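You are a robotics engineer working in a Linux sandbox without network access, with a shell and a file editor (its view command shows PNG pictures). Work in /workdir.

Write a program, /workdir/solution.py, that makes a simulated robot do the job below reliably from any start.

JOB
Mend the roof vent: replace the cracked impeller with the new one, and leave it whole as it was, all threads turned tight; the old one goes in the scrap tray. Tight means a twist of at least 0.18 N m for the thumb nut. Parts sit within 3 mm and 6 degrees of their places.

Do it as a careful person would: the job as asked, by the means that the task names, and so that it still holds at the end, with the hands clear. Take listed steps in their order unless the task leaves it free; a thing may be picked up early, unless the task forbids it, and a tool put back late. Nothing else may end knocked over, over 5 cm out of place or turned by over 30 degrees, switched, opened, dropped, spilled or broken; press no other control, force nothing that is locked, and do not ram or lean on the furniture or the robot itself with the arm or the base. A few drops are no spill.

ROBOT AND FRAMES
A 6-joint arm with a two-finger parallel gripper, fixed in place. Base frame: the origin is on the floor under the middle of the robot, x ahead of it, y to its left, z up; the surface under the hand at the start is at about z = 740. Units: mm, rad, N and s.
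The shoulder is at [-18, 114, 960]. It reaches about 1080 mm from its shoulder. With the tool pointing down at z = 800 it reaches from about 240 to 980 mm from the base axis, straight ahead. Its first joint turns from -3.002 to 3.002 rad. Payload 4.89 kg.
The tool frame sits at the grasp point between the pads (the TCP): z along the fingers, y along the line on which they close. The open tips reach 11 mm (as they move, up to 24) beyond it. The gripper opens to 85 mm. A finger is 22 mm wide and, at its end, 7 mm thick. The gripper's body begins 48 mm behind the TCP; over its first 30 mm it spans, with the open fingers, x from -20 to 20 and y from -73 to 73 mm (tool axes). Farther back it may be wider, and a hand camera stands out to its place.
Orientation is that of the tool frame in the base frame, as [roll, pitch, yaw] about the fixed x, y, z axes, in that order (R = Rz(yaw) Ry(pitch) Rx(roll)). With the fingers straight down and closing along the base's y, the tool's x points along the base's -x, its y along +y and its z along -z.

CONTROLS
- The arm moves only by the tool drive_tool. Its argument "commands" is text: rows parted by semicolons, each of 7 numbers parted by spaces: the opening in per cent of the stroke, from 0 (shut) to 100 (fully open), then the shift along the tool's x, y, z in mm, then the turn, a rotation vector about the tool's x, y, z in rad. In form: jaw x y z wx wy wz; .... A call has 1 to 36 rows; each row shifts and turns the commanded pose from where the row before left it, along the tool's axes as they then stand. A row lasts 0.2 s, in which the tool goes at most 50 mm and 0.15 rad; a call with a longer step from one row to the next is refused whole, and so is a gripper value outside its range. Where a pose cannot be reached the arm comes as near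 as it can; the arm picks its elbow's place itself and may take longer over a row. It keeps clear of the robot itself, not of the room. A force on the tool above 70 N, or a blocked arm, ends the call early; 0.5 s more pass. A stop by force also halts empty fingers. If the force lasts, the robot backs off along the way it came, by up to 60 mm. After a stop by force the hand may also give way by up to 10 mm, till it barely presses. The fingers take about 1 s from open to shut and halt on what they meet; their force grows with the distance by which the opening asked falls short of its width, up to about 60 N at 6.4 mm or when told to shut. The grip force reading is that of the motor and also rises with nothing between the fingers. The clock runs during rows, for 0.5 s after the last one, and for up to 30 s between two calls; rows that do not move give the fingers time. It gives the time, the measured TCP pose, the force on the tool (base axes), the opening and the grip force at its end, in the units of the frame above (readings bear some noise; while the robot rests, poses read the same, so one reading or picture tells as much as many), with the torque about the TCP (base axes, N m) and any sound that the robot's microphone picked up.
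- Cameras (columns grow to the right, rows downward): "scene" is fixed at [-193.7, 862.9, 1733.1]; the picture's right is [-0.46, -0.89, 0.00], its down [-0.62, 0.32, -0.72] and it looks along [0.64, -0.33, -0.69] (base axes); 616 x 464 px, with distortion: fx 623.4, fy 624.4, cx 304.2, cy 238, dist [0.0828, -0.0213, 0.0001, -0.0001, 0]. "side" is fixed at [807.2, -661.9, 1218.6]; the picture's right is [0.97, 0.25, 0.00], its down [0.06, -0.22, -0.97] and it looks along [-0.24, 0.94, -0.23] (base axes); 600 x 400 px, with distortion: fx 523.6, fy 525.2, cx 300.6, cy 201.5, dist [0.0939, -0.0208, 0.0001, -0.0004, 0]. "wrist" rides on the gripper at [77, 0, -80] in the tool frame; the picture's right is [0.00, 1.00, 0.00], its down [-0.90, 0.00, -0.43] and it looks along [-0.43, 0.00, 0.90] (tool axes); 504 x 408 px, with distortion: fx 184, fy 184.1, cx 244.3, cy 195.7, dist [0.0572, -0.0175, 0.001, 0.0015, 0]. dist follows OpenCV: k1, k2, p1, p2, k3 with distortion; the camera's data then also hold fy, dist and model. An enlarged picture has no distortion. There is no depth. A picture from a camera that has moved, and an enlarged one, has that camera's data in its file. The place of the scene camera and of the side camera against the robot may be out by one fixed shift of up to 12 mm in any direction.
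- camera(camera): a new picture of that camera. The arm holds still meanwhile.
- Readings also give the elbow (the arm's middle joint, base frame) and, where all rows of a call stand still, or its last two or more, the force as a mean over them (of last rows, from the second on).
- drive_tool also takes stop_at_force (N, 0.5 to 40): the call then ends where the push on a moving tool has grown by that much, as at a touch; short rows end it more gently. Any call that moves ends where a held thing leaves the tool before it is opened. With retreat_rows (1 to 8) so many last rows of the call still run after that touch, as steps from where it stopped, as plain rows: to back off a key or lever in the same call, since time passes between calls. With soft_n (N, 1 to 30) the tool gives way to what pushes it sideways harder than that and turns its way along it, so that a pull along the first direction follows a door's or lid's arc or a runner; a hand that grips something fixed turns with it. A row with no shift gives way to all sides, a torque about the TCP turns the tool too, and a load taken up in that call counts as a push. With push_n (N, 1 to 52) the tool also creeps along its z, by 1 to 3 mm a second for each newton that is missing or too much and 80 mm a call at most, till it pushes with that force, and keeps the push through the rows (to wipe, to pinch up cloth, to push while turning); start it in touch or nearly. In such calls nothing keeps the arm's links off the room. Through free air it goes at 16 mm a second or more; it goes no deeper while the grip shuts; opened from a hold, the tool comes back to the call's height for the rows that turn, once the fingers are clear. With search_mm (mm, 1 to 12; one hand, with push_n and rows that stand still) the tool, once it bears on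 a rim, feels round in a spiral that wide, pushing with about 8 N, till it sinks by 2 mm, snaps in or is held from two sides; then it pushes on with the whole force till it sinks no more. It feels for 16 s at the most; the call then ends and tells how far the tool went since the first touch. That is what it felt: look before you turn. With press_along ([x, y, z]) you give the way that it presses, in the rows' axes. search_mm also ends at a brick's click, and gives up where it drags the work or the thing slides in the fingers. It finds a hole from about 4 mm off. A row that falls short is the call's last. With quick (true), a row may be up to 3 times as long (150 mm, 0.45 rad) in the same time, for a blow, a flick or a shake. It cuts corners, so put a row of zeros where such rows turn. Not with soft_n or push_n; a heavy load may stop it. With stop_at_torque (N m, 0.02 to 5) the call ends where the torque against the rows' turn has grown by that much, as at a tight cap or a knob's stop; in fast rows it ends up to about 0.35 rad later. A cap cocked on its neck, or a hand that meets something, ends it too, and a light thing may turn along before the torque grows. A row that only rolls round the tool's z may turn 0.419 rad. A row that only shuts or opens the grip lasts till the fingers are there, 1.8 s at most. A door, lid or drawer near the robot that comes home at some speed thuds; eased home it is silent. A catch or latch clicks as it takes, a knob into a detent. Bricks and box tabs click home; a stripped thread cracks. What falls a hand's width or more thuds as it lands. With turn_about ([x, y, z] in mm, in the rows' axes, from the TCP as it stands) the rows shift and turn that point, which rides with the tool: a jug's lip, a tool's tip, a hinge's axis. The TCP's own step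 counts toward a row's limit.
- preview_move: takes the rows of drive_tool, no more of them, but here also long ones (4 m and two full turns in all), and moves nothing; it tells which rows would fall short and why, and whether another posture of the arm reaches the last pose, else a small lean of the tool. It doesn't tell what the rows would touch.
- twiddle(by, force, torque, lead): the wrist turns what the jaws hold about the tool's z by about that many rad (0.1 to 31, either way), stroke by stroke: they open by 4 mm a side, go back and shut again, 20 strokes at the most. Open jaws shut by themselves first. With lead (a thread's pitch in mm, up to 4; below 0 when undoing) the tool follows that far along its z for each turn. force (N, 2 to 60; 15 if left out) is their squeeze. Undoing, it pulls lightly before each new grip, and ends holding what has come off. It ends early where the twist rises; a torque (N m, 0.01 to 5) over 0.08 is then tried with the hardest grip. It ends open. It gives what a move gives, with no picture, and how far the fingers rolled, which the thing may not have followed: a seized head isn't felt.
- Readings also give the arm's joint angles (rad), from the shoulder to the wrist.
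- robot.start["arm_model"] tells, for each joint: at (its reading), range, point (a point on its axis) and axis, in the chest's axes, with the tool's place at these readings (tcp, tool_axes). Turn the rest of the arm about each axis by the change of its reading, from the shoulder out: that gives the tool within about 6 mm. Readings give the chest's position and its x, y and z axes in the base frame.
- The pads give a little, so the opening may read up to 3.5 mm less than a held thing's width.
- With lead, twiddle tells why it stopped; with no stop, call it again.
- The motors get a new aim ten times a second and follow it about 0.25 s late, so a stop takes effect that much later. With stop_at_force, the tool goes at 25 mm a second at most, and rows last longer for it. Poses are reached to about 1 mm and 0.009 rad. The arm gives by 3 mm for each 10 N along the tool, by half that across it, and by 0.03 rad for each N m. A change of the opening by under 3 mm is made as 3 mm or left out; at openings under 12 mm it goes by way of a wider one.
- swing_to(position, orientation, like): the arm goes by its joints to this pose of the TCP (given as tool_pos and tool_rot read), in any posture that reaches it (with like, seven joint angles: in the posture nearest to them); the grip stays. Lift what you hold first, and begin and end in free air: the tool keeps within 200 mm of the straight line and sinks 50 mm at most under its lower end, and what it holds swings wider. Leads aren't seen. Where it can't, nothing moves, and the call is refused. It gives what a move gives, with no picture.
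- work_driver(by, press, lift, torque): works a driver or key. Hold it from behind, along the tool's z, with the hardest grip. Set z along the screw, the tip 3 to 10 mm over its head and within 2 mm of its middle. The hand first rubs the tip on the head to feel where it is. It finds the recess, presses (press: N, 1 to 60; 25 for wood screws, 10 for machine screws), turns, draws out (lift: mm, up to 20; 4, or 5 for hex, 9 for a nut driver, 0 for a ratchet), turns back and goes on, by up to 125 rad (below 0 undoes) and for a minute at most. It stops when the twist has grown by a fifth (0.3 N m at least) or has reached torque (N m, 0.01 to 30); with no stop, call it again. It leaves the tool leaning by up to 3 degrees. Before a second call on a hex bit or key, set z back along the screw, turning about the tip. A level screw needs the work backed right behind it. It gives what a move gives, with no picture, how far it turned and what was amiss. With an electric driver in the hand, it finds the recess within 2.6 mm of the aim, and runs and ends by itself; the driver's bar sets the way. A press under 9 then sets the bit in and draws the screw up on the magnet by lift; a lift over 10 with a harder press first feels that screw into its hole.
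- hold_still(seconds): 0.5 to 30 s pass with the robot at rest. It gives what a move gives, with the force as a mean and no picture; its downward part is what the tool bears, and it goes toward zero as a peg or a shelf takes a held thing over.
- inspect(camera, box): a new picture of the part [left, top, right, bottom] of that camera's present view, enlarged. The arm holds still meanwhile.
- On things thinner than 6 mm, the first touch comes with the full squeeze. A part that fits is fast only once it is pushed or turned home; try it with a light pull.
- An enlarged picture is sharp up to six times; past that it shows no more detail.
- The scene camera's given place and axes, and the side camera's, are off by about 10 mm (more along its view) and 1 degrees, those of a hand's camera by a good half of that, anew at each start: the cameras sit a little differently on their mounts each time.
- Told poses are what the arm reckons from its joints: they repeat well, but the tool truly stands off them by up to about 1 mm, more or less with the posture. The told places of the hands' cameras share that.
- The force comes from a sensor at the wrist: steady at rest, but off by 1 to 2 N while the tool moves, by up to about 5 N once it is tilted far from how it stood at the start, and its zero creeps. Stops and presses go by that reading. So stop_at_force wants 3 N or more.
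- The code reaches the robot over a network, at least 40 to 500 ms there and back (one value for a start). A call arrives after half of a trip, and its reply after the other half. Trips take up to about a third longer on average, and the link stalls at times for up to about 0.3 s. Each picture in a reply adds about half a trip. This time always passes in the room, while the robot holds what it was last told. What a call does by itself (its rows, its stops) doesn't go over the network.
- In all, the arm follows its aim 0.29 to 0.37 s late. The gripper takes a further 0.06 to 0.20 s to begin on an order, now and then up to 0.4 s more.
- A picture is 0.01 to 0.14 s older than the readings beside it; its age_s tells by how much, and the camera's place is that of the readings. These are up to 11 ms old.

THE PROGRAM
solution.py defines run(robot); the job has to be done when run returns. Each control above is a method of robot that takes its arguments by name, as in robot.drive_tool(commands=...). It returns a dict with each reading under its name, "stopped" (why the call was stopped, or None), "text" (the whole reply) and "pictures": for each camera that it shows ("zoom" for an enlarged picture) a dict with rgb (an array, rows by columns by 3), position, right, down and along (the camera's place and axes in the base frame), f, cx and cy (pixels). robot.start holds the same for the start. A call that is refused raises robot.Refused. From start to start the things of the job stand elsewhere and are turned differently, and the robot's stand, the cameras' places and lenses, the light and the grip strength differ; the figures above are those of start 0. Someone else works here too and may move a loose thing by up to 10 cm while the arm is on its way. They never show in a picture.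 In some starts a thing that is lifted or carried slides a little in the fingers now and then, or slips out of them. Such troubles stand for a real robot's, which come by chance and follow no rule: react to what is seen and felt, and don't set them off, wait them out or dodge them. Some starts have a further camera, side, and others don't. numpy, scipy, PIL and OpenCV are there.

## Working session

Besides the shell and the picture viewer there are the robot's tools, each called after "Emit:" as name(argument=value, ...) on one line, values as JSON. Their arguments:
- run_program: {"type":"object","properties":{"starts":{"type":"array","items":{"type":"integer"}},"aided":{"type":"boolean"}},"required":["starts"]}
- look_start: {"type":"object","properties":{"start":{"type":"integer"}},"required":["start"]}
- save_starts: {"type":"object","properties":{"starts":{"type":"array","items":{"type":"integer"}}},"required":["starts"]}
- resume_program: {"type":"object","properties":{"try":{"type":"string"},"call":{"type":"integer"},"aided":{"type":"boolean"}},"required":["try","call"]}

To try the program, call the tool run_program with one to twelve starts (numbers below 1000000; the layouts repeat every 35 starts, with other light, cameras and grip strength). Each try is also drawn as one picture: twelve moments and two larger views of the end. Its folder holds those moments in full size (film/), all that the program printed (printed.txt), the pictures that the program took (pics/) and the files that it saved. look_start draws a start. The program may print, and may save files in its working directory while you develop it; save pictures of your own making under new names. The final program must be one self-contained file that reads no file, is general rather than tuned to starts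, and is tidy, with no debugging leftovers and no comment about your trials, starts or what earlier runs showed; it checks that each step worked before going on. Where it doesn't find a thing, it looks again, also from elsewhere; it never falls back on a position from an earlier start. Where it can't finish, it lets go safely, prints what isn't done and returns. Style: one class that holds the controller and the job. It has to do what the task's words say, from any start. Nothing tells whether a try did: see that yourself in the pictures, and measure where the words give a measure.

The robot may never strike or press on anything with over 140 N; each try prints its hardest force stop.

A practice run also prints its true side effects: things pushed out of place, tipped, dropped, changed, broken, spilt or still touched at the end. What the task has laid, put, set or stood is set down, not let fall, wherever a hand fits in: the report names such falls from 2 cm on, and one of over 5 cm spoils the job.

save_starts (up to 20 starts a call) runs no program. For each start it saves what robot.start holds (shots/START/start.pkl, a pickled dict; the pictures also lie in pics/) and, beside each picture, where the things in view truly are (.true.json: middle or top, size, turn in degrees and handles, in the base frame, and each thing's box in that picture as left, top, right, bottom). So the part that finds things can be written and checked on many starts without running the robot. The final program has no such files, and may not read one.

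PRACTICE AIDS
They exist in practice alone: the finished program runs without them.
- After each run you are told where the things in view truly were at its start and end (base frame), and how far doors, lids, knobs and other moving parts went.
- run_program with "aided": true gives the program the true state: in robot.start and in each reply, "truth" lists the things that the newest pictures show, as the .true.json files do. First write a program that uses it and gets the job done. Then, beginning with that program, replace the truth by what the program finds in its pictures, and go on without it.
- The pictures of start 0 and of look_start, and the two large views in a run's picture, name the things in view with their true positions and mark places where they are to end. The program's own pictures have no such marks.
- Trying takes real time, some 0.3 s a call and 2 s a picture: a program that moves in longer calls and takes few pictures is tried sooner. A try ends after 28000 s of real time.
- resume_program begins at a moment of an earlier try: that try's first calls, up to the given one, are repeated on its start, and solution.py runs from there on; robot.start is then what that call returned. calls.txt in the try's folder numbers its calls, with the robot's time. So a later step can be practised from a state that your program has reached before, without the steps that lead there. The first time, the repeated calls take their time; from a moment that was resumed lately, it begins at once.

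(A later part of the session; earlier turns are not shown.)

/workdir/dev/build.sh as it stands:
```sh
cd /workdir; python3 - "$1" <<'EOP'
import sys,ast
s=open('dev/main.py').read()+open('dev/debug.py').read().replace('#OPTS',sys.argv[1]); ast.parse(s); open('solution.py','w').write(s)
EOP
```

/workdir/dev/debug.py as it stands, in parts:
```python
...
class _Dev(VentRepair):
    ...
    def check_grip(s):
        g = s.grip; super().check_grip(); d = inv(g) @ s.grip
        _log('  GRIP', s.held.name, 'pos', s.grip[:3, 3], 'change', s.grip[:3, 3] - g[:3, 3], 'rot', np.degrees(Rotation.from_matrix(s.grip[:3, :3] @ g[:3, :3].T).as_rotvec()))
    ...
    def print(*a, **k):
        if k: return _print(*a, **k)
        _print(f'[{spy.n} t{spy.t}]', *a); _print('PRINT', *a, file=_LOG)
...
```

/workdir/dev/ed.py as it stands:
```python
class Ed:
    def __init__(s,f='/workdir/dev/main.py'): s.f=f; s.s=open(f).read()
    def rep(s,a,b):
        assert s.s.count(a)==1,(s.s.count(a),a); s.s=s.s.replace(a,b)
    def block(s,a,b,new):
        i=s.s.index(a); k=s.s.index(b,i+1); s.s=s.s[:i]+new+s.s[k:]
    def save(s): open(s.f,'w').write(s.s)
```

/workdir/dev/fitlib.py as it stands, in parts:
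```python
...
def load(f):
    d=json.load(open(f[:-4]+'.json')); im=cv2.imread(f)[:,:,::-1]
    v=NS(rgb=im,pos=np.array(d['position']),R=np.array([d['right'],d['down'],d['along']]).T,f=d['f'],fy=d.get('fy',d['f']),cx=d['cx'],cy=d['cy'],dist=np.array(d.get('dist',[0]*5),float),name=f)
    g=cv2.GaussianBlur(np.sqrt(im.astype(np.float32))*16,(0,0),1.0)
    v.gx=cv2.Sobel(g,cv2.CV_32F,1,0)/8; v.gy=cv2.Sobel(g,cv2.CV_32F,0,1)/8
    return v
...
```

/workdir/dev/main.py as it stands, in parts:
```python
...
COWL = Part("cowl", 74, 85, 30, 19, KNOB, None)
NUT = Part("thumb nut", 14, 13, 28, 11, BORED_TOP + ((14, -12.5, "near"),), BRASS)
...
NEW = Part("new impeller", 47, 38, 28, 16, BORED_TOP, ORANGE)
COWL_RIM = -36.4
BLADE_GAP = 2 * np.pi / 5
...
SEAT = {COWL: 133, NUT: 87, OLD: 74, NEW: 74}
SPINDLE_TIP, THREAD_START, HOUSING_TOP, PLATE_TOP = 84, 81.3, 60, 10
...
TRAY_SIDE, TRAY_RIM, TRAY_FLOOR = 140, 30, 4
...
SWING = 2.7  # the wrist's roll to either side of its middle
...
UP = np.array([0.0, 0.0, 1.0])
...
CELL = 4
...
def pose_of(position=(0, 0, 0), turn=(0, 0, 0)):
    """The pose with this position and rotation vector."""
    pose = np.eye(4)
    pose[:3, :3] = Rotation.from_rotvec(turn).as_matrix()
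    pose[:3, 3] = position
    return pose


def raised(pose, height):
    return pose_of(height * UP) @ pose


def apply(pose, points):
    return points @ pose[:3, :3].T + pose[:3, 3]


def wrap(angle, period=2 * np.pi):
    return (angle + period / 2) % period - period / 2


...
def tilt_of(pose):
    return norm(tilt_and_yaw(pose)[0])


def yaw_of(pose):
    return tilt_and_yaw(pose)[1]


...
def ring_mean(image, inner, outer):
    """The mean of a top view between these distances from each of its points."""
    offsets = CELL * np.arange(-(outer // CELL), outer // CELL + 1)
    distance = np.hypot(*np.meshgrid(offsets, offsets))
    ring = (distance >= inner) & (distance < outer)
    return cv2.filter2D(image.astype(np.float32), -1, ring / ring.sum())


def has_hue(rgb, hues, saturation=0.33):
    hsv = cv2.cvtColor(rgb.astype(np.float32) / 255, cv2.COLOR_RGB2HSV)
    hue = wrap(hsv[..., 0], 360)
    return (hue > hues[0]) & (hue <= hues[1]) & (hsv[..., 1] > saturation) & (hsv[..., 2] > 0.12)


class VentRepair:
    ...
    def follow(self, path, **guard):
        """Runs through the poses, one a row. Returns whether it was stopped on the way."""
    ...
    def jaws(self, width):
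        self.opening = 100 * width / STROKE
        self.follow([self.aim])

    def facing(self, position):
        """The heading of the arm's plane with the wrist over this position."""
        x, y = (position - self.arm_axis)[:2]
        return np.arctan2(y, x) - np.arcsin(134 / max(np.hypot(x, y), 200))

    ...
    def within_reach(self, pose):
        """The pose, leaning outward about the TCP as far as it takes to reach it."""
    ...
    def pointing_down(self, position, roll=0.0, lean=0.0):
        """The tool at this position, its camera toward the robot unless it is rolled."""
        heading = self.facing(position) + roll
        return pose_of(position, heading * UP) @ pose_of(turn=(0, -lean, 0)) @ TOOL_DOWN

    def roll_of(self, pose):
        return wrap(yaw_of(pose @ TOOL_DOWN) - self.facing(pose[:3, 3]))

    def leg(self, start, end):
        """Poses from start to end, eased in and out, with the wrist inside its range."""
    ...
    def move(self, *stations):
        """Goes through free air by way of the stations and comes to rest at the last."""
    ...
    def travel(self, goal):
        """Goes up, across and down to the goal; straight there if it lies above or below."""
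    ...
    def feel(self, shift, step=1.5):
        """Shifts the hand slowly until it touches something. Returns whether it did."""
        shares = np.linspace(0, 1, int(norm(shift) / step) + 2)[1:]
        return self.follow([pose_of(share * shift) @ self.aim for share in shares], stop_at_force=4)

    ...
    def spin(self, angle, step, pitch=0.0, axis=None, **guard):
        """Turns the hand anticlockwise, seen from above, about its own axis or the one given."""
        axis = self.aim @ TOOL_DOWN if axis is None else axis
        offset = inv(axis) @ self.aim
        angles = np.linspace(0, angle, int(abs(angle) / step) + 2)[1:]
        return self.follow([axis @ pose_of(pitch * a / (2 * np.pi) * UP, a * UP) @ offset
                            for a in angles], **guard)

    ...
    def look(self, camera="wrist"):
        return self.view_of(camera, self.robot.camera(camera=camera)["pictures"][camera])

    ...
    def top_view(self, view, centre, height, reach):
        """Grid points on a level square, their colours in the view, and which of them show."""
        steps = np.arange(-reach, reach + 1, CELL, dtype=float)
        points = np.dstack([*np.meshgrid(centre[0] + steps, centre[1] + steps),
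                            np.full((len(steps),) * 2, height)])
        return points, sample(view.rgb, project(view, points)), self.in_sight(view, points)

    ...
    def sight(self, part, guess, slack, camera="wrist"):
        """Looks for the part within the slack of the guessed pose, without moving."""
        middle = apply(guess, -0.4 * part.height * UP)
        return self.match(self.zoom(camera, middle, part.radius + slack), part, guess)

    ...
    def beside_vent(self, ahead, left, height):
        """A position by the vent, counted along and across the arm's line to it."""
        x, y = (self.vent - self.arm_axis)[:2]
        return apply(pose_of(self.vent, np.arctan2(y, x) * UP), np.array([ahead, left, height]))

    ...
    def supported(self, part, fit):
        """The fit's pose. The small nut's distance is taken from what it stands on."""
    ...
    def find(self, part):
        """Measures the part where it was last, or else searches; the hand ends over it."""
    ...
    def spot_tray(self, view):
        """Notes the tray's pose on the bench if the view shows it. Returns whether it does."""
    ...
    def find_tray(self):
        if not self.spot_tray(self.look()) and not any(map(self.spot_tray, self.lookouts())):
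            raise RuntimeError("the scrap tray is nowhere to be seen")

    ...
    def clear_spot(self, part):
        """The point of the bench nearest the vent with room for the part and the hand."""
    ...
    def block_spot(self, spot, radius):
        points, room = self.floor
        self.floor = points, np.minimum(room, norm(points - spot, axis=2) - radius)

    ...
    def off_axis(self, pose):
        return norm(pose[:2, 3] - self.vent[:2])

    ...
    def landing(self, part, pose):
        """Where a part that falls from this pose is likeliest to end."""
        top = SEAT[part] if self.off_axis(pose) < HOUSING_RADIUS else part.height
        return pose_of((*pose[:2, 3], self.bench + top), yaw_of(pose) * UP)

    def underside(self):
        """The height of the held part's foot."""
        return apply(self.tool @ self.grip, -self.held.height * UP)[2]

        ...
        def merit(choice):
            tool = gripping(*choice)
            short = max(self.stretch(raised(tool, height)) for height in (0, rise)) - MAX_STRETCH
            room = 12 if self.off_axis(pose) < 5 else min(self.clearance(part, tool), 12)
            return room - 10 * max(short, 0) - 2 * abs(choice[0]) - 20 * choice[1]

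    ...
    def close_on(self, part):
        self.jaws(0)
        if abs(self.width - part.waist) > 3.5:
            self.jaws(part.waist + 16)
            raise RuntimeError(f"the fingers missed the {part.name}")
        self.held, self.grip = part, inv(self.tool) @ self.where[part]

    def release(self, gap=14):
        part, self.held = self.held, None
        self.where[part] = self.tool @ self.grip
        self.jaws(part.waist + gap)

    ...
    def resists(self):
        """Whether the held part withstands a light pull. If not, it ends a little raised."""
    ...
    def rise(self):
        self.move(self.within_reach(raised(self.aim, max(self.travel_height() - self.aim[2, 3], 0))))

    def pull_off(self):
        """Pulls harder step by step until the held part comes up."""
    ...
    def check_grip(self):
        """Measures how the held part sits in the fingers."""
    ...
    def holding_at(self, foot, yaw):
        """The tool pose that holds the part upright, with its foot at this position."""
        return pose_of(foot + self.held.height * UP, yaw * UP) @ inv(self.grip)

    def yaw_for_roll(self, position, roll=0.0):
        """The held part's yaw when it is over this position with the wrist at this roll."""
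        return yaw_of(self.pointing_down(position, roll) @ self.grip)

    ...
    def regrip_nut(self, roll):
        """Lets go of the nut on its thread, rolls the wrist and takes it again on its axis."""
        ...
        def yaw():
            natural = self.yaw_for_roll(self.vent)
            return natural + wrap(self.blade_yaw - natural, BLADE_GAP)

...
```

View /workdir/start0/pics/000_scene.png

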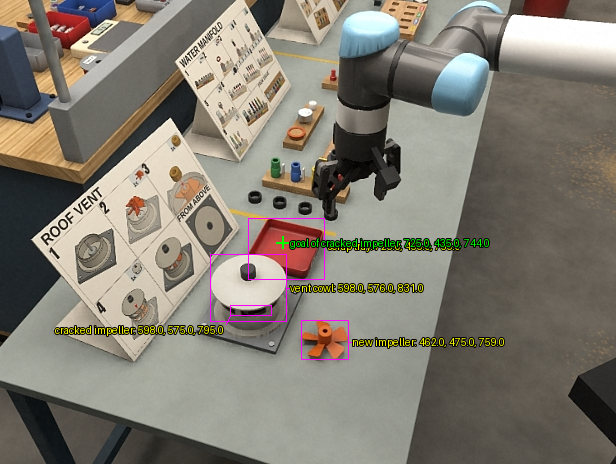

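View /workdir/start0/pics/000_side.png

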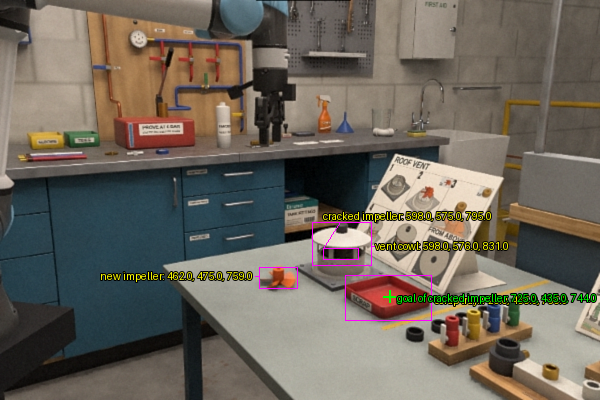

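```bash
cd /workdir/dev; cp main.py main_v1.py; cat > e1.py <<'E'
from ed import Ed
e=Ed()
e.rep("HEADROOM = 15\n","HEADROOM = 13\nLOOKOUT = 200  # the TCP's height over the bench for a look from above\n")
e.rep("rows = max(norm(span[:3]) / 28, (norm(span[3:6]) + abs(span[6])) / 0.11)\n        shares = np.linspace(0, 1, int(rows) + 3)[1:]",
      "rows = max(norm(span[:3]) / 36, (norm(span[3:6]) + abs(span[6])) / 0.11)\n        shares = np.linspace(0, 1, int(rows) + 2)[1:]")
e.rep("""            path += self.leg(path[-1], station)
        goal, path = path[-1], path[1:]
        for tolerance in (1.4, 1.4, 3):
            if self.follow(path + [goal] * 2):
                raise RuntimeError("the arm was stopped: " + self.reply["stopped"])
""","""            path += self.leg(path[-1], station) + [station]
        goal, path = path[-1], path[1:]
        for tolerance in (1.4, 1.4, 3):
            if self.follow(path + [goal]) and (self.held or "left" not in self.reply["stopped"]):
                raise RuntimeError("the arm was stopped: " + self.reply["stopped"])
""")
e.rep("path = self.leg(self.aim, goal)\n","path = self.leg(self.aim, goal) + [goal]\n")
e.rep("if norm(goal[:2, 3] - self.aim[:2, 3]) > 20:","if norm(goal[:2, 3] - self.aim[:2, 3]) > (5 if self.held else 20):")

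e.block("    def blobs(","    def supported(",'''    def in_bounds(self, points):
        """Which points are near the vent and not behind it, where the placard stands."""
        offsets = apply(inv(self.vent_frame()), points)
        return (norm(offsets[..., :2], axis=-1) < 400) & (offsets[..., 0] < 130)

    def vent_frame(self):
        """The vent's place, with x pointing away from the arm."""
        x, y = (self.vent - self.arm_axis)[:2]
        return pose_of(self.vent, np.arctan2(y, x) * UP)

    def blobs(self, view, part):
        """Poses at which the view's colours suggest the part, the likeliest first."""
        centre, reach, height = (self.arm_axis, 1100, SEAT[COWL]) if self.vent is None else (
            self.vent, 500, part.height)
        height += self.bench
        points, rgb, shown = self.top_view(view, centre, height - min(0.4 * part.height, 9), reach)
        grey = rgb.mean(2) + 5
        if part == COWL:
            hat = self.top_view(view, centre, height + COWL_RIM + 4, reach)[1].mean(2) + 5
            bright = ring_mean(hat, 46, 66)
            spread = np.sqrt(abs(ring_mean(hat ** 2, 46, 66) - bright ** 2))
            score = (bright - ring_mean(np.where(shown, grey, 255), 0, 11) - 2 * spread) / bright
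        else:
            mask = has_hue(rgb, part.hues) if part.hues else (
                (grey < 0.8 * ring_mean(grey, 70, 120)) & ~has_hue(rgb, (-180, 180)))
            score = (ring_mean(mask & shown, 0, 0.9 * part.radius)
                     - ring_mean(mask & shown, 1.4 * part.radius, 2.5 * part.radius))
        if self.vent is not None:
            shown &= self.in_bounds(points)
        score, guesses = cv2.GaussianBlur(score * shown, (0, 0), 1), []
        while len(guesses) < 4 and score.max() > 0.15:
            cell = cv2.minMaxLoc(score)[3]
            guesses.append(pose_of((*points[cell[::-1]][:2], height)))
            cv2.circle(score, cell, (part.radius + 20) // CELL, 0, -1)
        return guesses

    def lookouts(self):
        """Yields views of the work place: the fixed camera's and the hand's from many sides."""
        if self.vent is None:
            yield self.look("scene")
            start = self.facing(self.tool[:3, 3])
            places = [self.arm_axis * (1, 1, 0) + (600 * np.cos(a), 600 * np.sin(a), 0)
                      for a in start + np.array([0.2, 0.7, -0.3, 1.2, -0.8])]
            stations = [(place + (self.bench + 320) * UP, 0) for place in places]
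        else:
            stations = [(apply(self.vent_frame(), np.array([ahead, left, LOOKOUT])), roll)
                        for ahead, left, roll in ((-90, 0, 0), (0, 130, 0), (0, -130, 0),
                                                  (-10, 0, SWING), (-220, 150, 0), (-220, -150, 0))]
        for position, roll in stations:
            self.travel(self.pointing_down(position, roll))
            yield self.look()
        yield self.look("scene")

    def search(self, part):
        """Yields rough poses of the part, looking from one place after another."""
        for view in self.lookouts():
            guesses = self.blobs(view, part)
            if part in self.where:
                guesses.append(pose_of(self.vent + SEAT[part] * UP))
                guesses.sort(key=lambda guess: norm(guess[:2, 3] - self.where[part][:2, 3]))
            for guess in guesses:
                fit = self.sight(part, guess, 25, view.camera)
                if fit:
                    yield fit.pose
                    break

    def plausible(self, part, pose):
        """Whether the part could lie there: on the bench, or on the vent if it is close to it."""
        highest = SEAT[part] + 25 if self.off_axis(pose) < part.radius + 85 else part.height + 40
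        return (self.in_bounds(pose[:3, 3]) and tilt_of(pose) < 0.8
                and part.height / 2 - 5 < pose[2, 3] - self.bench < highest)

    def scout(self, part, guess):
        """Checks a rough guess from high above and feels its way down to a closer look."""
        if not self.in_bounds(guess[:3, 3]):
            return None
        self.travel(self.pointing_down((*guess[:2, 3], self.bench + LOOKOUT)))
        fit = self.sight(part, guess, 45)
        if not fit or not self.plausible(part, fit.pose):
            return None
        hover = self.hover(part, fit.pose)
        self.move(self.within_reach(raised(hover, max(self.aim[2, 3] - hover[2, 3], 0))))
        if self.feel(hover[:3, 3] - self.aim[:3, 3], 5):
            self.rise()
            return None
        return self.examine(part, fit.pose)

    def examine(self, part, guess):
        """Brings the hand over the guess and measures the part there. None if it isn't there."""
        for _ in range(3):
            self.travel(self.hover(part, guess))
            fit = self.sight(part, guess, 16)
            if not fit or not self.plausible(part, fit.pose):
                return None
            pose = self.supported(part, fit)
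            shift, guess = norm(pose[:3, 3] - guess[:3, 3]), pose
            if shift < 10:
                return guess
        return None

''')
e.block("    def find(self","    def spot_tray(",'''    def find(self, part):
        """Measures the part where it was last, or else searches; the hand ends over it."""
        self.jaws(part.waist + 16)
        last, pose = self.where.get(part), None
        if last is not None:
            pose = self.scout(part, last) if part in self.fallen else self.examine(part, last)
        if pose is None:
            poses = (self.scout(part, guess) for guess in self.search(part))
            pose = next((pose for pose in poses if pose is not None), None)
        if pose is None:
            raise RuntimeError(f"the {part.name} is nowhere to be seen")
        if last is not None and part in (COWL, NUT):
            pose = pose @ pose_of(turn=(yaw_of(last) - yaw_of(pose)) * UP)
        self.where[part] = pose
        self.fallen.discard(part)
        return pose

''')
e.rep("        self.fastened = set()\n","        self.fastened = set()\n        self.fallen = set()  # parts whose pose is only a guess\n")
e.rep("""                self.where[part] = self.landing(part, self.tool @ self.grip)
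""","""                self.where[part] = self.landing(part, self.tool @ self.grip)
                self.fallen.add(part)
""")
e.rep("self.travel(self.pointing_down(self.beside_vent(-150, 0, 280)))\n        view = self.look()","self.stand_back()\n        view = self.look()")
e.rep("    def survey(self):",'''    def stand_back(self):
        self.travel(self.pointing_down(apply(self.vent_frame(), np.array([-150, 0, 280]))))

    def survey(self):''')
e.rep('''        """Grips a part that has just been found, frees it from the vent and lifts it."""''','''        """Grips a part that has just been found and frees it from the vent."""''')
e.rep("            self.pull_off()\n        self.rise()\n","            self.pull_off()\n")
e.block("    def check_grip(","    def holding_at(",'''    def check_grip(self):
        """Measures how the held part sits in the fingers. Returns whether it could."""
        fit = self.sight(self.held, self.tool @ self.grip, 14)
        if fit:
            grip = inv(self.tool) @ fit.pose
            turn = yaw_of(inv(grip) @ self.grip) if self.held in (COWL, NUT) else 0
            self.grip = grip @ pose_of(turn=turn * UP)
        return bool(fit)

''')
e.block("    def yaw_for_roll(","    # ---- The nut",'''    def easy_yaw(self, position):
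        """The held part's yaw when it is over this position with the wrist rolled as it is."""
        return yaw_of(self.pointing_down(position, self.roll_of(self.aim)) @ self.grip)

    def carry_over(self, spot):
        self.travel(self.holding_at(spot + 45 * UP, self.easy_yaw(spot)))

    def set_down(self, spot):
        """Lowers the held part from over the spot. Lets go unless something is in the way."""
        touched = self.feel(-30 * UP, 5) or self.feel(-27 * UP)
        if not touched or self.check_grip() and self.underside() > spot[2] + 6:
            self.rise()
            return False
        self.release()
        return True

    def park(self):
        """Stands the held part on a bare spot of the bench."""
        for _ in range(3):
            spot = self.clear_spot(self.held)
            self.block_spot(spot, self.held.radius)
            self.carry_over(spot)
            if self.set_down(spot):
                return
        raise RuntimeError(f"the {self.held.name} could not be stood on the bench")

    def scrap(self):
        """Stands the held impeller in the middle of the tray."""
        for attempt in range(4):
            if attempt or self.tray is None:
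                self.rise()
                self.find_tray()
            spot = self.tray[:3, 3] + TRAY_FLOOR * UP
            self.carry_over(spot)
            seen = self.spot_tray(self.look())
            if (seen or attempt) and norm(self.tray[:2, 3] - spot[:2]) < 12 and self.set_down(spot):
                return
        raise RuntimeError("the cracked impeller could not be stood in the tray")

    def lower_onto_vent(self, yaw, entry, rest):
        """Carries the part to the vent and down its axis until its foot bears at the rest height.

        entry is the height at which a part that is not centred would come to bear instead.
        """
        for attempt in range(3):
            self.travel(self.holding_at(self.vent + (entry + 8) * UP, yaw))
            touched = self.feel((rest - entry - 18) * UP)
            if not self.check_grip():
                break
            enough = self.bench + min((entry + rest) / 2, rest + 3)
            if touched and self.underside() > enough and attempt:
                down = (self.tool[:3, :3].T @ -UP).tolist()
                self.follow([self.aim] * 5, push_n=8, search_mm=5, press_along=down)
                self.aim = self.tool.copy()
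                touched = self.feel((self.bench + rest - 4 - self.underside()) * UP)
            if touched and self.underside() < enough:
                return
            self.move(raised(self.aim, self.bench + entry + 8 - self.underside()))
        raise RuntimeError(f"the {self.held.name} did not go onto the vent")

''')
e.rep("""            if not self.resists():
                return
            self.regrip_nut(-SWING)""","""            if not self.resists():
                self.spin(-self.roll_of(self.aim), 0.4)
                return
            self.regrip_nut(-SWING)""")
e.rep("""        self.lower_onto_vent(lambda: self.yaw_for_roll(self.vent, SWING - 0.1),
                             SPINDLE_TIP, THREAD_START)
""","""        self.lower_onto_vent(self.easy_yaw(self.vent), SPINDLE_TIP, THREAD_START)
""")
e.block("        def yaw():\n","        self.release()\n\n    def snap_on",'''        yaw = self.easy_yaw(self.vent)
        yaw += wrap(self.blade_yaw - yaw, BLADE_GAP)
        self.lower_onto_vent(yaw, SPINDLE_TIP, SEAT[NEW] - NEW.height)
''')
e.rep("self.lower_onto_vent(lambda: 0.0,","self.lower_onto_vent(0,")
e.rep("""            raise RuntimeError(f"the fingers met something on their way to the {part.name}")
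        self.close_on(part)
""","""            raise RuntimeError(f"the fingers met something on their way to the {part.name}")
        self.close_on(part)
        self.check_grip()
""")
e.rep("""                if deliver == self.park and attempt == 0:
""","""                if attempt == 0:
""")
e.rep("""        self.travel(self.pointing_down(self.beside_vent(-200, 0, 280)))
""","""        self.stand_back()
""")
e.save()
E
python3 e1.py && sed -i 's/g = s.grip; super().check_grip(); d = inv(g) @ s.grip/g = s.grip; r = super().check_grip()/; s/^\(        _log(.  GRIP., s.held.name\), \(.*\)$/\1, r, \2; return r/' debug.py && grep -n -A3 "def check_grip" debug.py; grep -n "beside_vent\|yaw_for_roll" main.py; sh build.sh ""
```

```text
51:    def check_grip(s):
52-        g = s.grip; r = super().check_grip()
53-        _log('  GRIP', s.held.name, r, 'pos', s.grip[:3, 3], 'change', s.grip[:3, 3] - g[:3, 3], 'rot', np.degrees(Rotation.from_matrix(s.grip[:3, :3] @ g[:3, :3].T).as_rotvec())); return r
54-    def spot_tray(s, view):
```

```bash
cd /workdir/dev; cat > e2.py <<'E'
from ed import Ed
e=Ed()
e.rep("""        merit[(room < part.radius + 12) | (distance < 380) | (distance > 860)] = -np.inf
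""","""        merit[(room < part.radius + 12) | (distance < 380) | (distance > 860)
              | ~self.in_bounds(points)] = -np.inf
""")
e.save()
E
python3 e2.py; sh build.sh ""
```

```text
(no output)
```

Emit:
run_program(starts=[4,15,24,25], aided=true)

```text
start 4: the program ran to its end; ended at 519 s after 279 calls; force stops 0; side effects: none; picture: runs/022_start4/film.png
truly, at the start (base frame, mm): new impeller middle [558.0, 758.0, 759.0], turned 161.0 degrees; vent cowl middle [704.0, 612.0, 831.0], turned -45.0 degrees; cracked impeller middle [705.0, 611.0, 795.0], turned -45.0 degrees; scrap top [831.0, 470.0, 744.0], turned -45.0 degrees
truly, at the end (base frame, mm): new impeller middle [702.0, 612.0, 795.0], turned 170.0 degrees; vent cowl middle [704.0, 612.0, 831.0], turned -45.0 degrees; cracked impeller middle [833.0, 466.0, 763.0], turned -53.0 degrees; scrap top [831.0, 470.0, 744.0], turned -45.0 degrees; scrap tray middle [831.0, 470.0, 755.0], turned -45.0 degrees
[279 t519.0] done

start 15: the program ran to its end; ended at 662 s after 371 calls; force stops 0; side effects: none; picture: runs/022_start15/film.png
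truly, at the start (base frame, mm): new impeller middle [462.0, 673.0, 759.0], turned 98.0 degrees; vent cowl middle [668.0, 647.0, 831.0], turned -45.0 degrees; cracked impeller middle [669.0, 646.0, 795.0], turned -45.0 degrees; scrap top [795.0, 506.0, 744.0], turned -45.0 degrees
truly, at the end (base frame, mm): new impeller middle [668.0, 649.0, 795.0], turned 99.0 degrees; thumb nut middle [748.0, 587.0, 746.0], turned 76.0 degrees; vent cowl middle [529.0, 463.0, 782.0], turned -50.0 degrees; cracked impeller middle [827.0, 548.0, 763.0], turned -61.0 degrees; scrap top [831.0, 541.0, 744.0], turned -54.0 degrees; scrap tray middle [831.0, 541.0, 755.0], turned -54.0 degrees; leaflet middle [929.0, 783.0, 873.0], turned -39.0 degrees; lock collar middle [909.0, 401.0, 748.0], turned -45.0 degrees; lock collar middle [956.0, 447.0, 748.0], turned -45.0 degrees; lock collar middle [863.0, 354.0, 748.0], turned -45.0 degrees; lock collar middle [1002.0, 494.0, 748.0], turned -45.0 degrees; yellow valve middle [960.0, 338.0, 779.0], turned -45.0 degrees; blue valve middle [998.0, 377.0, 779.0], turned -45.0 degrees; red valve middle [922.0, 300.0, 779.0], turned -45.0 degrees; green valve middle [1036.0, 415.0, 779.0], turned -45.0 degrees; valve holder middle [983.0, 361.0, 751.0], turned -45.0 degrees
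[198 t369.6] Setback: the thumb nut slipped out of the fingers
[238 t442.4] Taking the thumb nut again
[244 t452.4] Setback: the arm did not get to its goal
[250 t459.9] Taking the thumb nut again
[256 t469.9] Setback: the arm did not get to its goal
[262 t478.1] Taking the thumb nut again
[268 t488.6] Setback: the arm did not get to its goal
[322 t578.5] Setback: the thumb nut is nowhere to be seen
[371 t662.1] Setback: the thumb nut is nowhere to be seen
[371 t662.1] FAILED the thumb nut did not get to its place

start 24: the program ran to its end; ended at 2 s after 3 calls; force stops 0; side effects: none; picture: runs/022_start24/film.png
truly, at the start (base frame, mm): new impeller middle [571.0, 699.0, 759.0], turned 153.0 degrees; vent cowl middle [704.0, 541.0, 831.0], turned -45.0 degrees; cracked impeller middle [705.0, 540.0, 795.0], turned -45.0 degrees; scrap top [831.0, 400.0, 744.0], turned -45.0 degrees
truly, at the end (base frame, mm): new impeller middle [571.0, 699.0, 759.0], turned 153.0 degrees; vent cowl middle [704.0, 541.0, 831.0], turned -45.0 degrees; cracked impeller middle [705.0, 540.0, 795.0], turned -45.0 degrees; scrap top [831.0, 400.0, 744.0], turned -45.0 degrees
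[3 t1.0] FAILED a place is out of reach

start 25: the program ran to its end; ended at 523 s after 286 calls; force stops 0; side effects: none; picture: runs/022_start25/film.png
truly, at the start (base frame, mm): new impeller middle [469.0, 824.0, 759.0], turned -63.0 degrees; vent cowl middle [597.0, 647.0, 831.0], turned -45.0 degrees; cracked impeller middle [598.0, 646.0, 795.0], turned -45.0 degrees; scrap top [725.0, 506.0, 744.0], turned -45.0 degrees
truly, at the end (base frame, mm): new impeller middle [598.0, 646.0, 795.0], turned -45.0 degrees; vent cowl middle [597.0, 647.0, 831.0], turned -45.0 degrees; cracked impeller middle [726.0, 503.0, 763.0], turned -58.0 degrees; scrap top [725.0, 506.0, 744.0], turned -45.0 degrees; scrap tray middle [725.0, 506.0, 755.0], turned -45.0 degrees; lock collar middle [792.0, 354.0, 748.0], turned -45.0 degrees; leaflet middle [791.0, 820.0, 873.0], turned -29.0 degrees
[286 t523.2] done
```

```bash
cd /workdir; cat runs/022_start24/log.txt | cut -c1-250; grep -n -A60 "BRING thumb nut screw_on" runs/022_start15/log.txt | cut -c1-230 | head -100
```

```text
1 t1.0 _run_code/measure_vent/jaws [86.4, 621.9, 1060.2] [3.142, 0.0, 3.141] F [0.2, 0.0, 0.0] Tz 0.0 w 85.2
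  MATCH#1 3 cowl scene held=False guess [-844.1 1100.   873. ] -> q 0.77 n 133 [-1391.31  1298.59   781.69] tilt 13.8 yaw -1.0 cpu 0.6 TRUE [704.0, 541.0] 873.0 tilt 0 yaw -45.0
PRINT FAILED a place is out of reach
199:==== BRING thumb nut screw_on call 187
200-188 t352.5 let_go/rise/move [667.4, 649.1, 866.8] [-3.14, -0.002, -2.473] F [0.6, 0.3, -0.4] Tz -0.01 w 45.4
201-189 t354.9 stand_back/travel/move [564.0, 538.6, 1019.9] [3.138, -0.002, -2.503] F [0.8, 0.2, 0.3] Tz -0.01 w 45.4
202-  TRAY False [790.8  508.16 740.3 ] tilt 0.0 yaw 45.8 [795.0, 506.0, 744.0]
203-191 t356.4 bring/find/jaws [564.1, 538.6, 1019.8] [3.138, -0.002, -2.503] F [1.0, 0.4, 0.4] Tz -0.01 w 45.4
204-192 t359.9 examine/travel/move [674.0, 404.4, 810.9] [3.138, 0.002, -2.74] F [0.6, -0.5, 0.9] Tz -0.01 w 45.4
205-  MATCH#30 193 thumb nut wrist held=False guess [673.46 404.38 753.33] -> q 0.91 n 139 [673.77 404.63 753.04] tilt 0.4 yaw 139.4 cpu 0.2 TRUE [674.0, 404.0] 753.0 tilt 0 yaw -53.0
206-194 t362.0 take/grasp/move [673.8, 404.2, 784.2] [3.138, 0.0, -2.74] F [0.8, 0.0, 0.6] Tz 0.0 w 45.4
207-195 t364.4 take/grasp/feel [673.9, 404.4, 765.4] [3.138, 0.0, -2.74] F [0.5, -0.1, 0.4] Tz 0.0 w 45.4
208-196 t366.0 grasp/close_on/jaws [673.9, 404.4, 765.3] [3.138, 0.0, -2.74] F [0.3, -0.1, 0.6] Tz 0.0 w 27.4
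209-  MATCH#31 197 thumb nut wrist held=True guess [673.63 404.58 753.29] -> q 0.94 n 139 [673.68 404.59 753.  ] tilt 0.4 yaw 139.4 cpu 0.2 TRUE [674.0, 404.0] 753.0 tilt 0 yaw -53.0
210-  GRIP thumb nut True pos [ 0.13  0.22 12.3 ] change [-0.05 -0.01  0.3 ] rot [0.24 0.26 0.  ]
211-198 t369.6 lower_onto_vent/travel/move [667.2, 639.1, 862.3] [3.136, 0.005, -2.487] F [0.7, -0.4, 0.2] Tz 0.0 w 0.0 stopped in row 11: the held thing left the tool; the commanded pose is now 
212-PRINT Setback: the thumb nut slipped out of the fingers
213-199 t371.0 let_go/rise/move [667.1, 638.8, 864.3] [3.134, 0.007, -2.487] F [0.6, -0.6, 0.4] Tz 0.0 w 0.0
214-200 t372.7 bring/find/jaws [667.1, 638.8, 864.3] [3.134, 0.007, -2.487] F [0.4, -0.9, 0.5] Tz -0.01 w 44.3
215-201 t374.5 scout/travel/move [666.6, 639.1, 940.4] [3.14, 0.002, -2.487] F [0.4, 0.1, 0.0] Tz 0.0 w 44.3
216-  MATCH#32 202 thumb nut wrist held=False guess [666.97 639.28 827.3 ] -> None cpu 0.2 TRUE [744.0, 565.0] 753.0 tilt 180 yaw 7.0
217-203 t377.0 lookouts/travel/move [605.1, 581.9, 939.9] [3.14, 0.002, -2.487] F [0.9, 0.1, -0.1] Tz -0.01 w 44.3
218-  MATCH#33 205 thumb nut wrist held=False guess [666.8  648.16 827.3 ] -> None cpu 0.2 TRUE [744.0, 565.0] 753.0 tilt 180 yaw 7.0
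219-  MATCH#34 206 thumb nut wrist held=False guess [738.8  560.16 753.3 ] -> q 0.70 n 59 [751.5  567.33 740.82] tilt 3.9 yaw 0.0 cpu 0.3 TRUE [744.0, 565.0] 753.0 tilt 180 yaw 7.0
220-207 t380.6 scout/travel/move [751.3, 566.8, 940.5] [-3.14, 0.037, -2.604] F [0.3, -0.2, -0.2] Tz 0.0 w 44.3
221-  MATCH#35 208 thumb nut wrist held=False guess [751.5  567.33 740.82] -> None cpu 0.4 TRUE [744.0, 565.0] 753.0 tilt 180 yaw 7.0
222-209 t384.0 lookouts/travel/move [571.6, 737.0, 940.0] [-3.138, 0.038, -2.326] F [0.2, -0.5, -0.5] Tz 0.0 w 44.3
223-  MATCH#36 211 thumb nut wrist held=False guess [666.8  648.16 827.3 ] -> None cpu 0.3 TRUE [744.0, 565.0] 753.0 tilt 180 yaw 7.0
224-  MATCH#37 212 thumb nut wrist held=False guess [742.8  564.16 753.3 ] -> q 0.55 n 106 [745.9  564.28 748.96] tilt 6.2 yaw -0.0 cpu 0.4 TRUE [744.0, 565.0] 753.0 tilt 180 yaw 7.0
225-213 t388.3 scout/travel/move [745.2, 564.0, 939.9] [3.141, 0.019, -2.604] F [0.5, 0.1, -0.4] Tz -0.01 w 44.3
226-  MATCH#38 214 thumb nut wrist held=False guess [745.9  564.28 748.96] -> q 0.75 n 87 [738.3  563.19 769.14] tilt 1.4 yaw 2.6 cpu 0.3 TRUE [744.0, 565.0] 753.0 tilt 180 yaw 7.0
227-215 t392.3 <genexpr>/scout/move [737.8, 561.2, 940.0] [3.14, 0.098, -1.707] F [0.8, -0.5, 0.2] Tz 0.01 w 44.3
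228-216 t397.8 <genexpr>/scout/feel [737.9, 561.1, 827.1] [3.14, 0.098, -1.707] F [0.7, -0.2, 0.3] Tz 0.01 w 44.3
229-217 t399.4 examine/travel/move [737.9, 561.1, 827.1] [3.14, 0.098, -1.698] F [0.4, -0.3, 0.7] Tz 0.0 w 44.3
230-  MATCH#39 218 thumb nut wrist held=False guess [738.3  563.19 769.14] -> None cpu 0.4 TRUE [744.0, 565.0] 753.0 tilt 180 yaw 7.0
231-219 t403.9 lookouts/travel/move [761.3, 559.4, 939.3] [3.142, 0.038, -2.618] F [0.7, -0.6, 0.0] Tz -0.01 w 44.3
232-  MATCH#40 221 thumb nut wrist held=False guess [666.8  648.16 827.3 ] -> None cpu 0.3 TRUE [744.0, 565.0] 753.0 tilt 180 yaw 7.0
233-  MATCH#41 222 thumb nut wrist held=False guess [742.8  560.16 753.3 ] -> q 0.66 n 103 [743.12 566.49 750.97] tilt 0.6 yaw -0.0 cpu 0.4 TRUE [744.0, 565.0] 753.0 tilt 180 yaw 7.0
234-223 t407.0 scout/travel/move [743.5, 566.1, 940.2] [3.14, 0.026, -2.601] F [1.0, -0.6, 0.3] Tz 0.0 w 44.3
235-  MATCH#42 224 thumb nut wrist held=False guess [743.12 566.49 750.97] -> None cpu 0.4 TRUE [744.0, 565.0] 753.0 tilt 180 yaw 7.0
236-225 t414.2 lookouts/travel/move [659.5, 641.0, 939.3] [3.141, 0.0, 0.222] F [0.4, -0.2, 0.8] Tz -0.01 w 44.3
237-  MATCH#43 227 thumb nut wrist held=False guess [666.8  648.16 827.3 ] -> None cpu 0.3 TRUE [744.0, 565.0] 753.0 tilt 180 yaw 7.0
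238-  MATCH#44 228 thumb nut wrist held=False guess [742.8  564.16 753.3 ] -> q 0.62 n 104 [742.56 564.6  750.39] tilt 1.0 yaw -0.0 cpu 0.4 TRUE [744.0, 565.0] 753.0 tilt 180 yaw 7.0
239-229 t422.3 scout/travel/move [742.6, 565.0, 939.4] [-3.138, 0.0, -2.599] F [0.5, 0.1, -0.3] Tz -0.01 w 44.3
240-  MATCH#45 230 thumb nut wrist held=False guess [742.56 564.6  750.39] -> q 0.57 n 104 [739.47 564.   765.37] tilt 6.6 yaw 0.2 cpu 0.4 TRUE [744.0, 565.0] 753.0 tilt 180 yaw 7.0
241-231 t426.5 <genexpr>/scout/move [738.0, 561.6, 939.4] [-3.06, 0.183, -1.691] F [1.1, -0.5, -0.3] Tz 0.03 w 44.3
242-232 t432.1 <genexpr>/scout/feel [737.8, 561.0, 822.1] [-3.06, 0.183, -1.691] F [0.3, -0.7, -0.3] Tz 0.02 w 44.3
243-233 t433.7 examine/travel/move [737.8, 561.0, 822.2] [-3.06, 0.183, -1.691] F [0.4, -0.9, -0.4] Tz 0.03 w 44.3
244-234 t435.1 travel/move/rest [737.8, 561.0, 822.2] [-3.06, 0.183, -1.691] F [0.2, -0.7, -0.2] Tz 0.02 w 44.3
245-235 t436.6 examine/travel/move [738.8, 560.7, 823.4] [-3.053, 0.173, -1.691] F [0.6, -0.7, 0.3] Tz 0.03 w 44.3
246-  MATCH#46 236 thumb nut wrist held=False guess [739.47 564.   765.37] -> q 0.55 n 93 [742.45 565.79 753.81] tilt 5.9 yaw 0.2 cpu 0.4 TRUE [744.0, 565.0] 753.0 tilt 180 yaw 7.0
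247-237 t442.4 examine/travel/move [743.0, 565.7, 810.5] [-3.141, 0.007, 2.785] F [0.4, -0.2, 0.0] Tz -0.01 w 44.3
248-  MATCH#47 238 thumb nut wrist held=False guess [742.54 566.14 753.33] -> q 0.65 n 96 [743.91 565.79 751.79] tilt 1.8 yaw 0.0 cpu 0.3 TRUE [744.0, 565.0] 753.0 tilt 180 yaw 7.0
249-PRINT Taking the thumb nut again
250-239 t444.6 take/grasp/move [742.7, 566.0, 791.4] [-3.131, 0.007, 2.784] F [-2.5, -1.1, 13.6] Tz -0.06 w 45.4
251-240 t446.0 grasp/move/rest [742.8, 565.9, 791.3] [-3.131, 0.007, 2.782] F [-2.5, -1.1, 13.4] Tz -0.06 w 45.4
252-241 t447.4 take/grasp/move [742.8, 565.0, 790.6] [-3.133, 0.007, 2.78] F [-4.3, -4.8, 23.3] Tz -0.11 w 46.4
253-242 t448.9 grasp/move/rest [742.9, 564.7, 790.3] [-3.133, 0.007, 2.779] F [-4.3, -5.3, 23.0] Tz -0.12 w 46.4
254-243 t451.0 take/grasp/move [743.9, 566.4, 774.5] [3.129, -0.009, 2.784] F [0.5, -1.9, 5.4] Tz 0.0 w 47.9
255-244 t452.4 grasp/move/rest [744.0, 566.5, 774.4] [3.128, -0.009, 2.784] F [0.5, -1.6, 5.3] Tz 0.0 w 47.9
256-PRINT Setback: the arm did not get to its goal
257-245 t454.2 let_go/rise/move [743.7, 567.2, 859.8] [3.128, -0.011, 2.785] F [0.3, -0.1, -0.3] Tz -0.02 w 44.3
258-246 t455.6 rise/move/rest [743.7, 567.2, 859.8] [3.128, -0.011, 2.785] F [0.4, -0.1, -0.2] Tz -0.02 w 44.3
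259-247 t457.1 let_go/rise/move [744.0, 566.3, 862.6] [3.128, -0.011, 2.785] F [0.5, 0.0, -0.3] Tz -0.02 w 44.3
```

View /workdir/runs/022_start15/film.png

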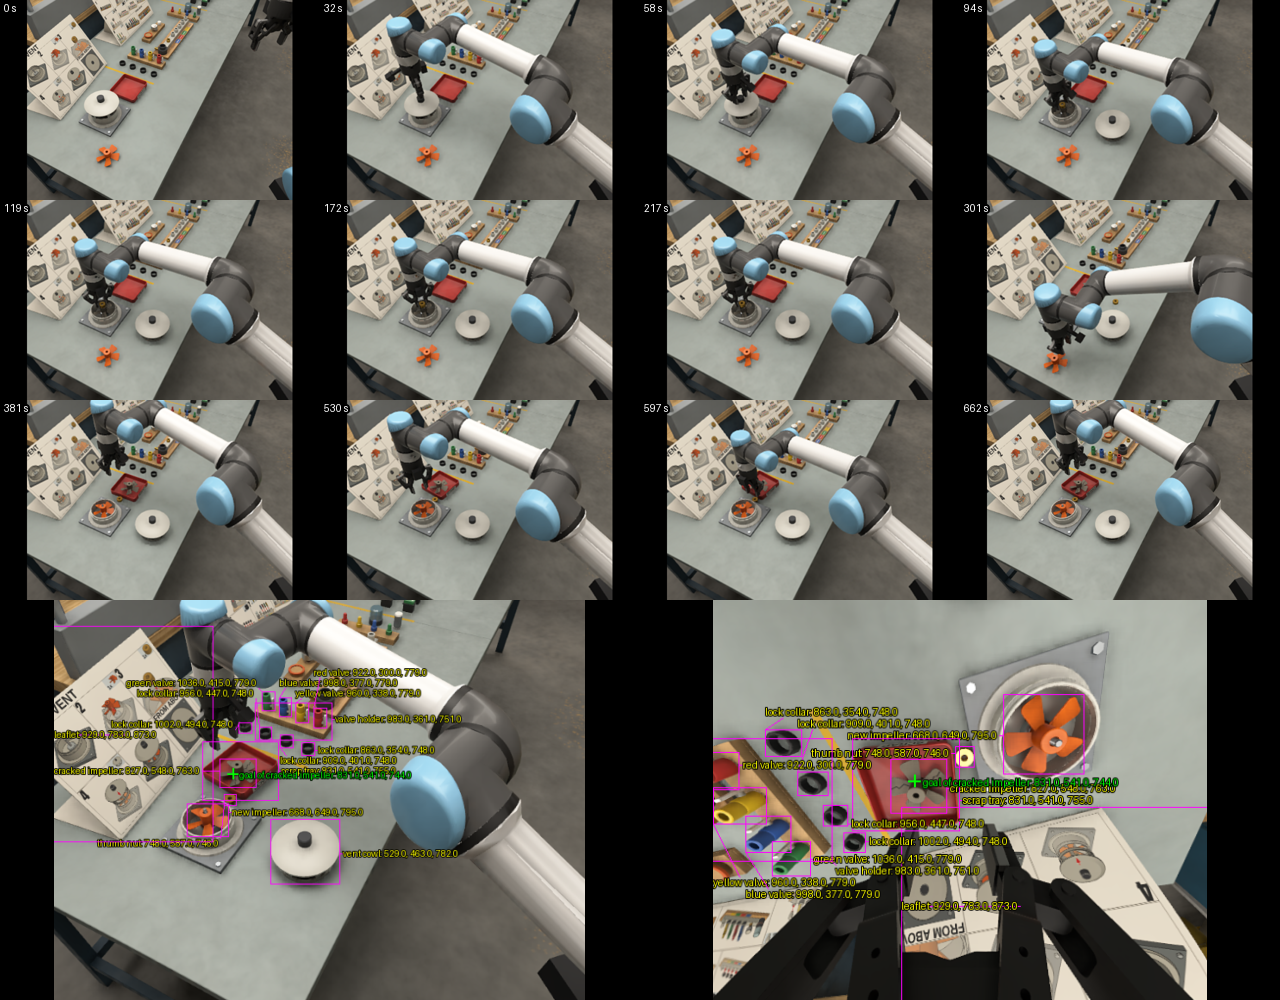

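```bash
cd /workdir; ls runs/022_start15/pics | sed -n '60,100p' | tr '\n' ' '; cd dev; python3 - <<'E'
import cv2,pickle,numpy as np
ims=[]
for n in (34,38,41,44,46,47):
    d=pickle.load(open(f'/workdir/runs/022_start15/m{n:03d}.pkl','rb'))
    ims.append(cv2.cvtColor(cv2.imdecode(np.frombuffer(d['view']['png'],np.uint8),1),cv2.COLOR_RGB2BGR))
print([i.shape for i in ims])
ims=[cv2.resize(i,(504,408)) for i in ims]
cv2.imwrite('/tmp/a.png',np.vstack([np.hstack(ims[:3]),np.hstack(ims[3:])]))
E
python3 -c "
import json
d=json.load(open('/workdir/shots/0/pics/000_scene.true.json'));print(json.dumps(d)[:1800])"
```

```text
185_wrist.png 189_wrist.json 189_wrist.png 192_wrist.json 192_wrist.png 193_zoom.json 193_zoom.png 195_zoom.json 195_zoom.png 200_zoom.json 200_zoom.png 202_wrist.json 202_wrist.png 203_zoom.json 203_zoom.png 205_zoom.json 205_zoom.png 210_zoom.json 210_zoom.png 214_zoom.json 214_zoom.png 219_zoom.json 219_zoom.png 224_zoom.json 224_zoom.png 227_wrist.json 227_wrist.png 231_zoom.json 231_zoom.png 235_zoom.json 235_zoom.png 240_zoom.json 240_zoom.png 242_wrist.json 242_wrist.png 243_zoom.json 243_zoom.png 244_zoom.json 244_zoom.png 247_zoom.json 247_zoom.png [(408, 504, 3), (408, 504, 3), (408, 504, 3), (408, 504, 3), (408, 504, 3), (408, 504, 3)]
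{"time_s": 0.0, "things": [{"name": "new impeller", "centre": [462.0, 475.0, 759.0], "size": [89.0, 93.0, 38.0], "yaw": -95.0, "tilt": 0, "foot_top_z": [740.0, 778.0], "box": [301, 320, 348, 359]}, {"name": "vent cowl", "centre": [598.0, 576.0, 831.0], "size": [148.0, 148.0, 85.0], "yaw": -45.0, "tilt": 0, "foot_top_z": [788.0, 873.0], "box": [210, 254, 286, 321]}, {"name": "cracked impeller", "centre": [598.0, 575.0, 795.0], "size": [89.0, 93.0, 38.0], "yaw": -45.0, "tilt": 0, "foot_top_z": [776.0, 814.0], "box": [230, 305, 271, 315]}, {"name": "scrap", "top": [725.0, 435.0, 744.0], "size": [134.0, 134.0], "yaw": -45.0}, {"name": "scrap tray", "centre": [725.0, 435.0, 755.0], "size": [140.0, 140.0, 30.0], "yaw": -45.0, "tilt": 0, "foot_top_z": [740.0, 770.0], "box": [248, 218, 324, 279]}]}
```

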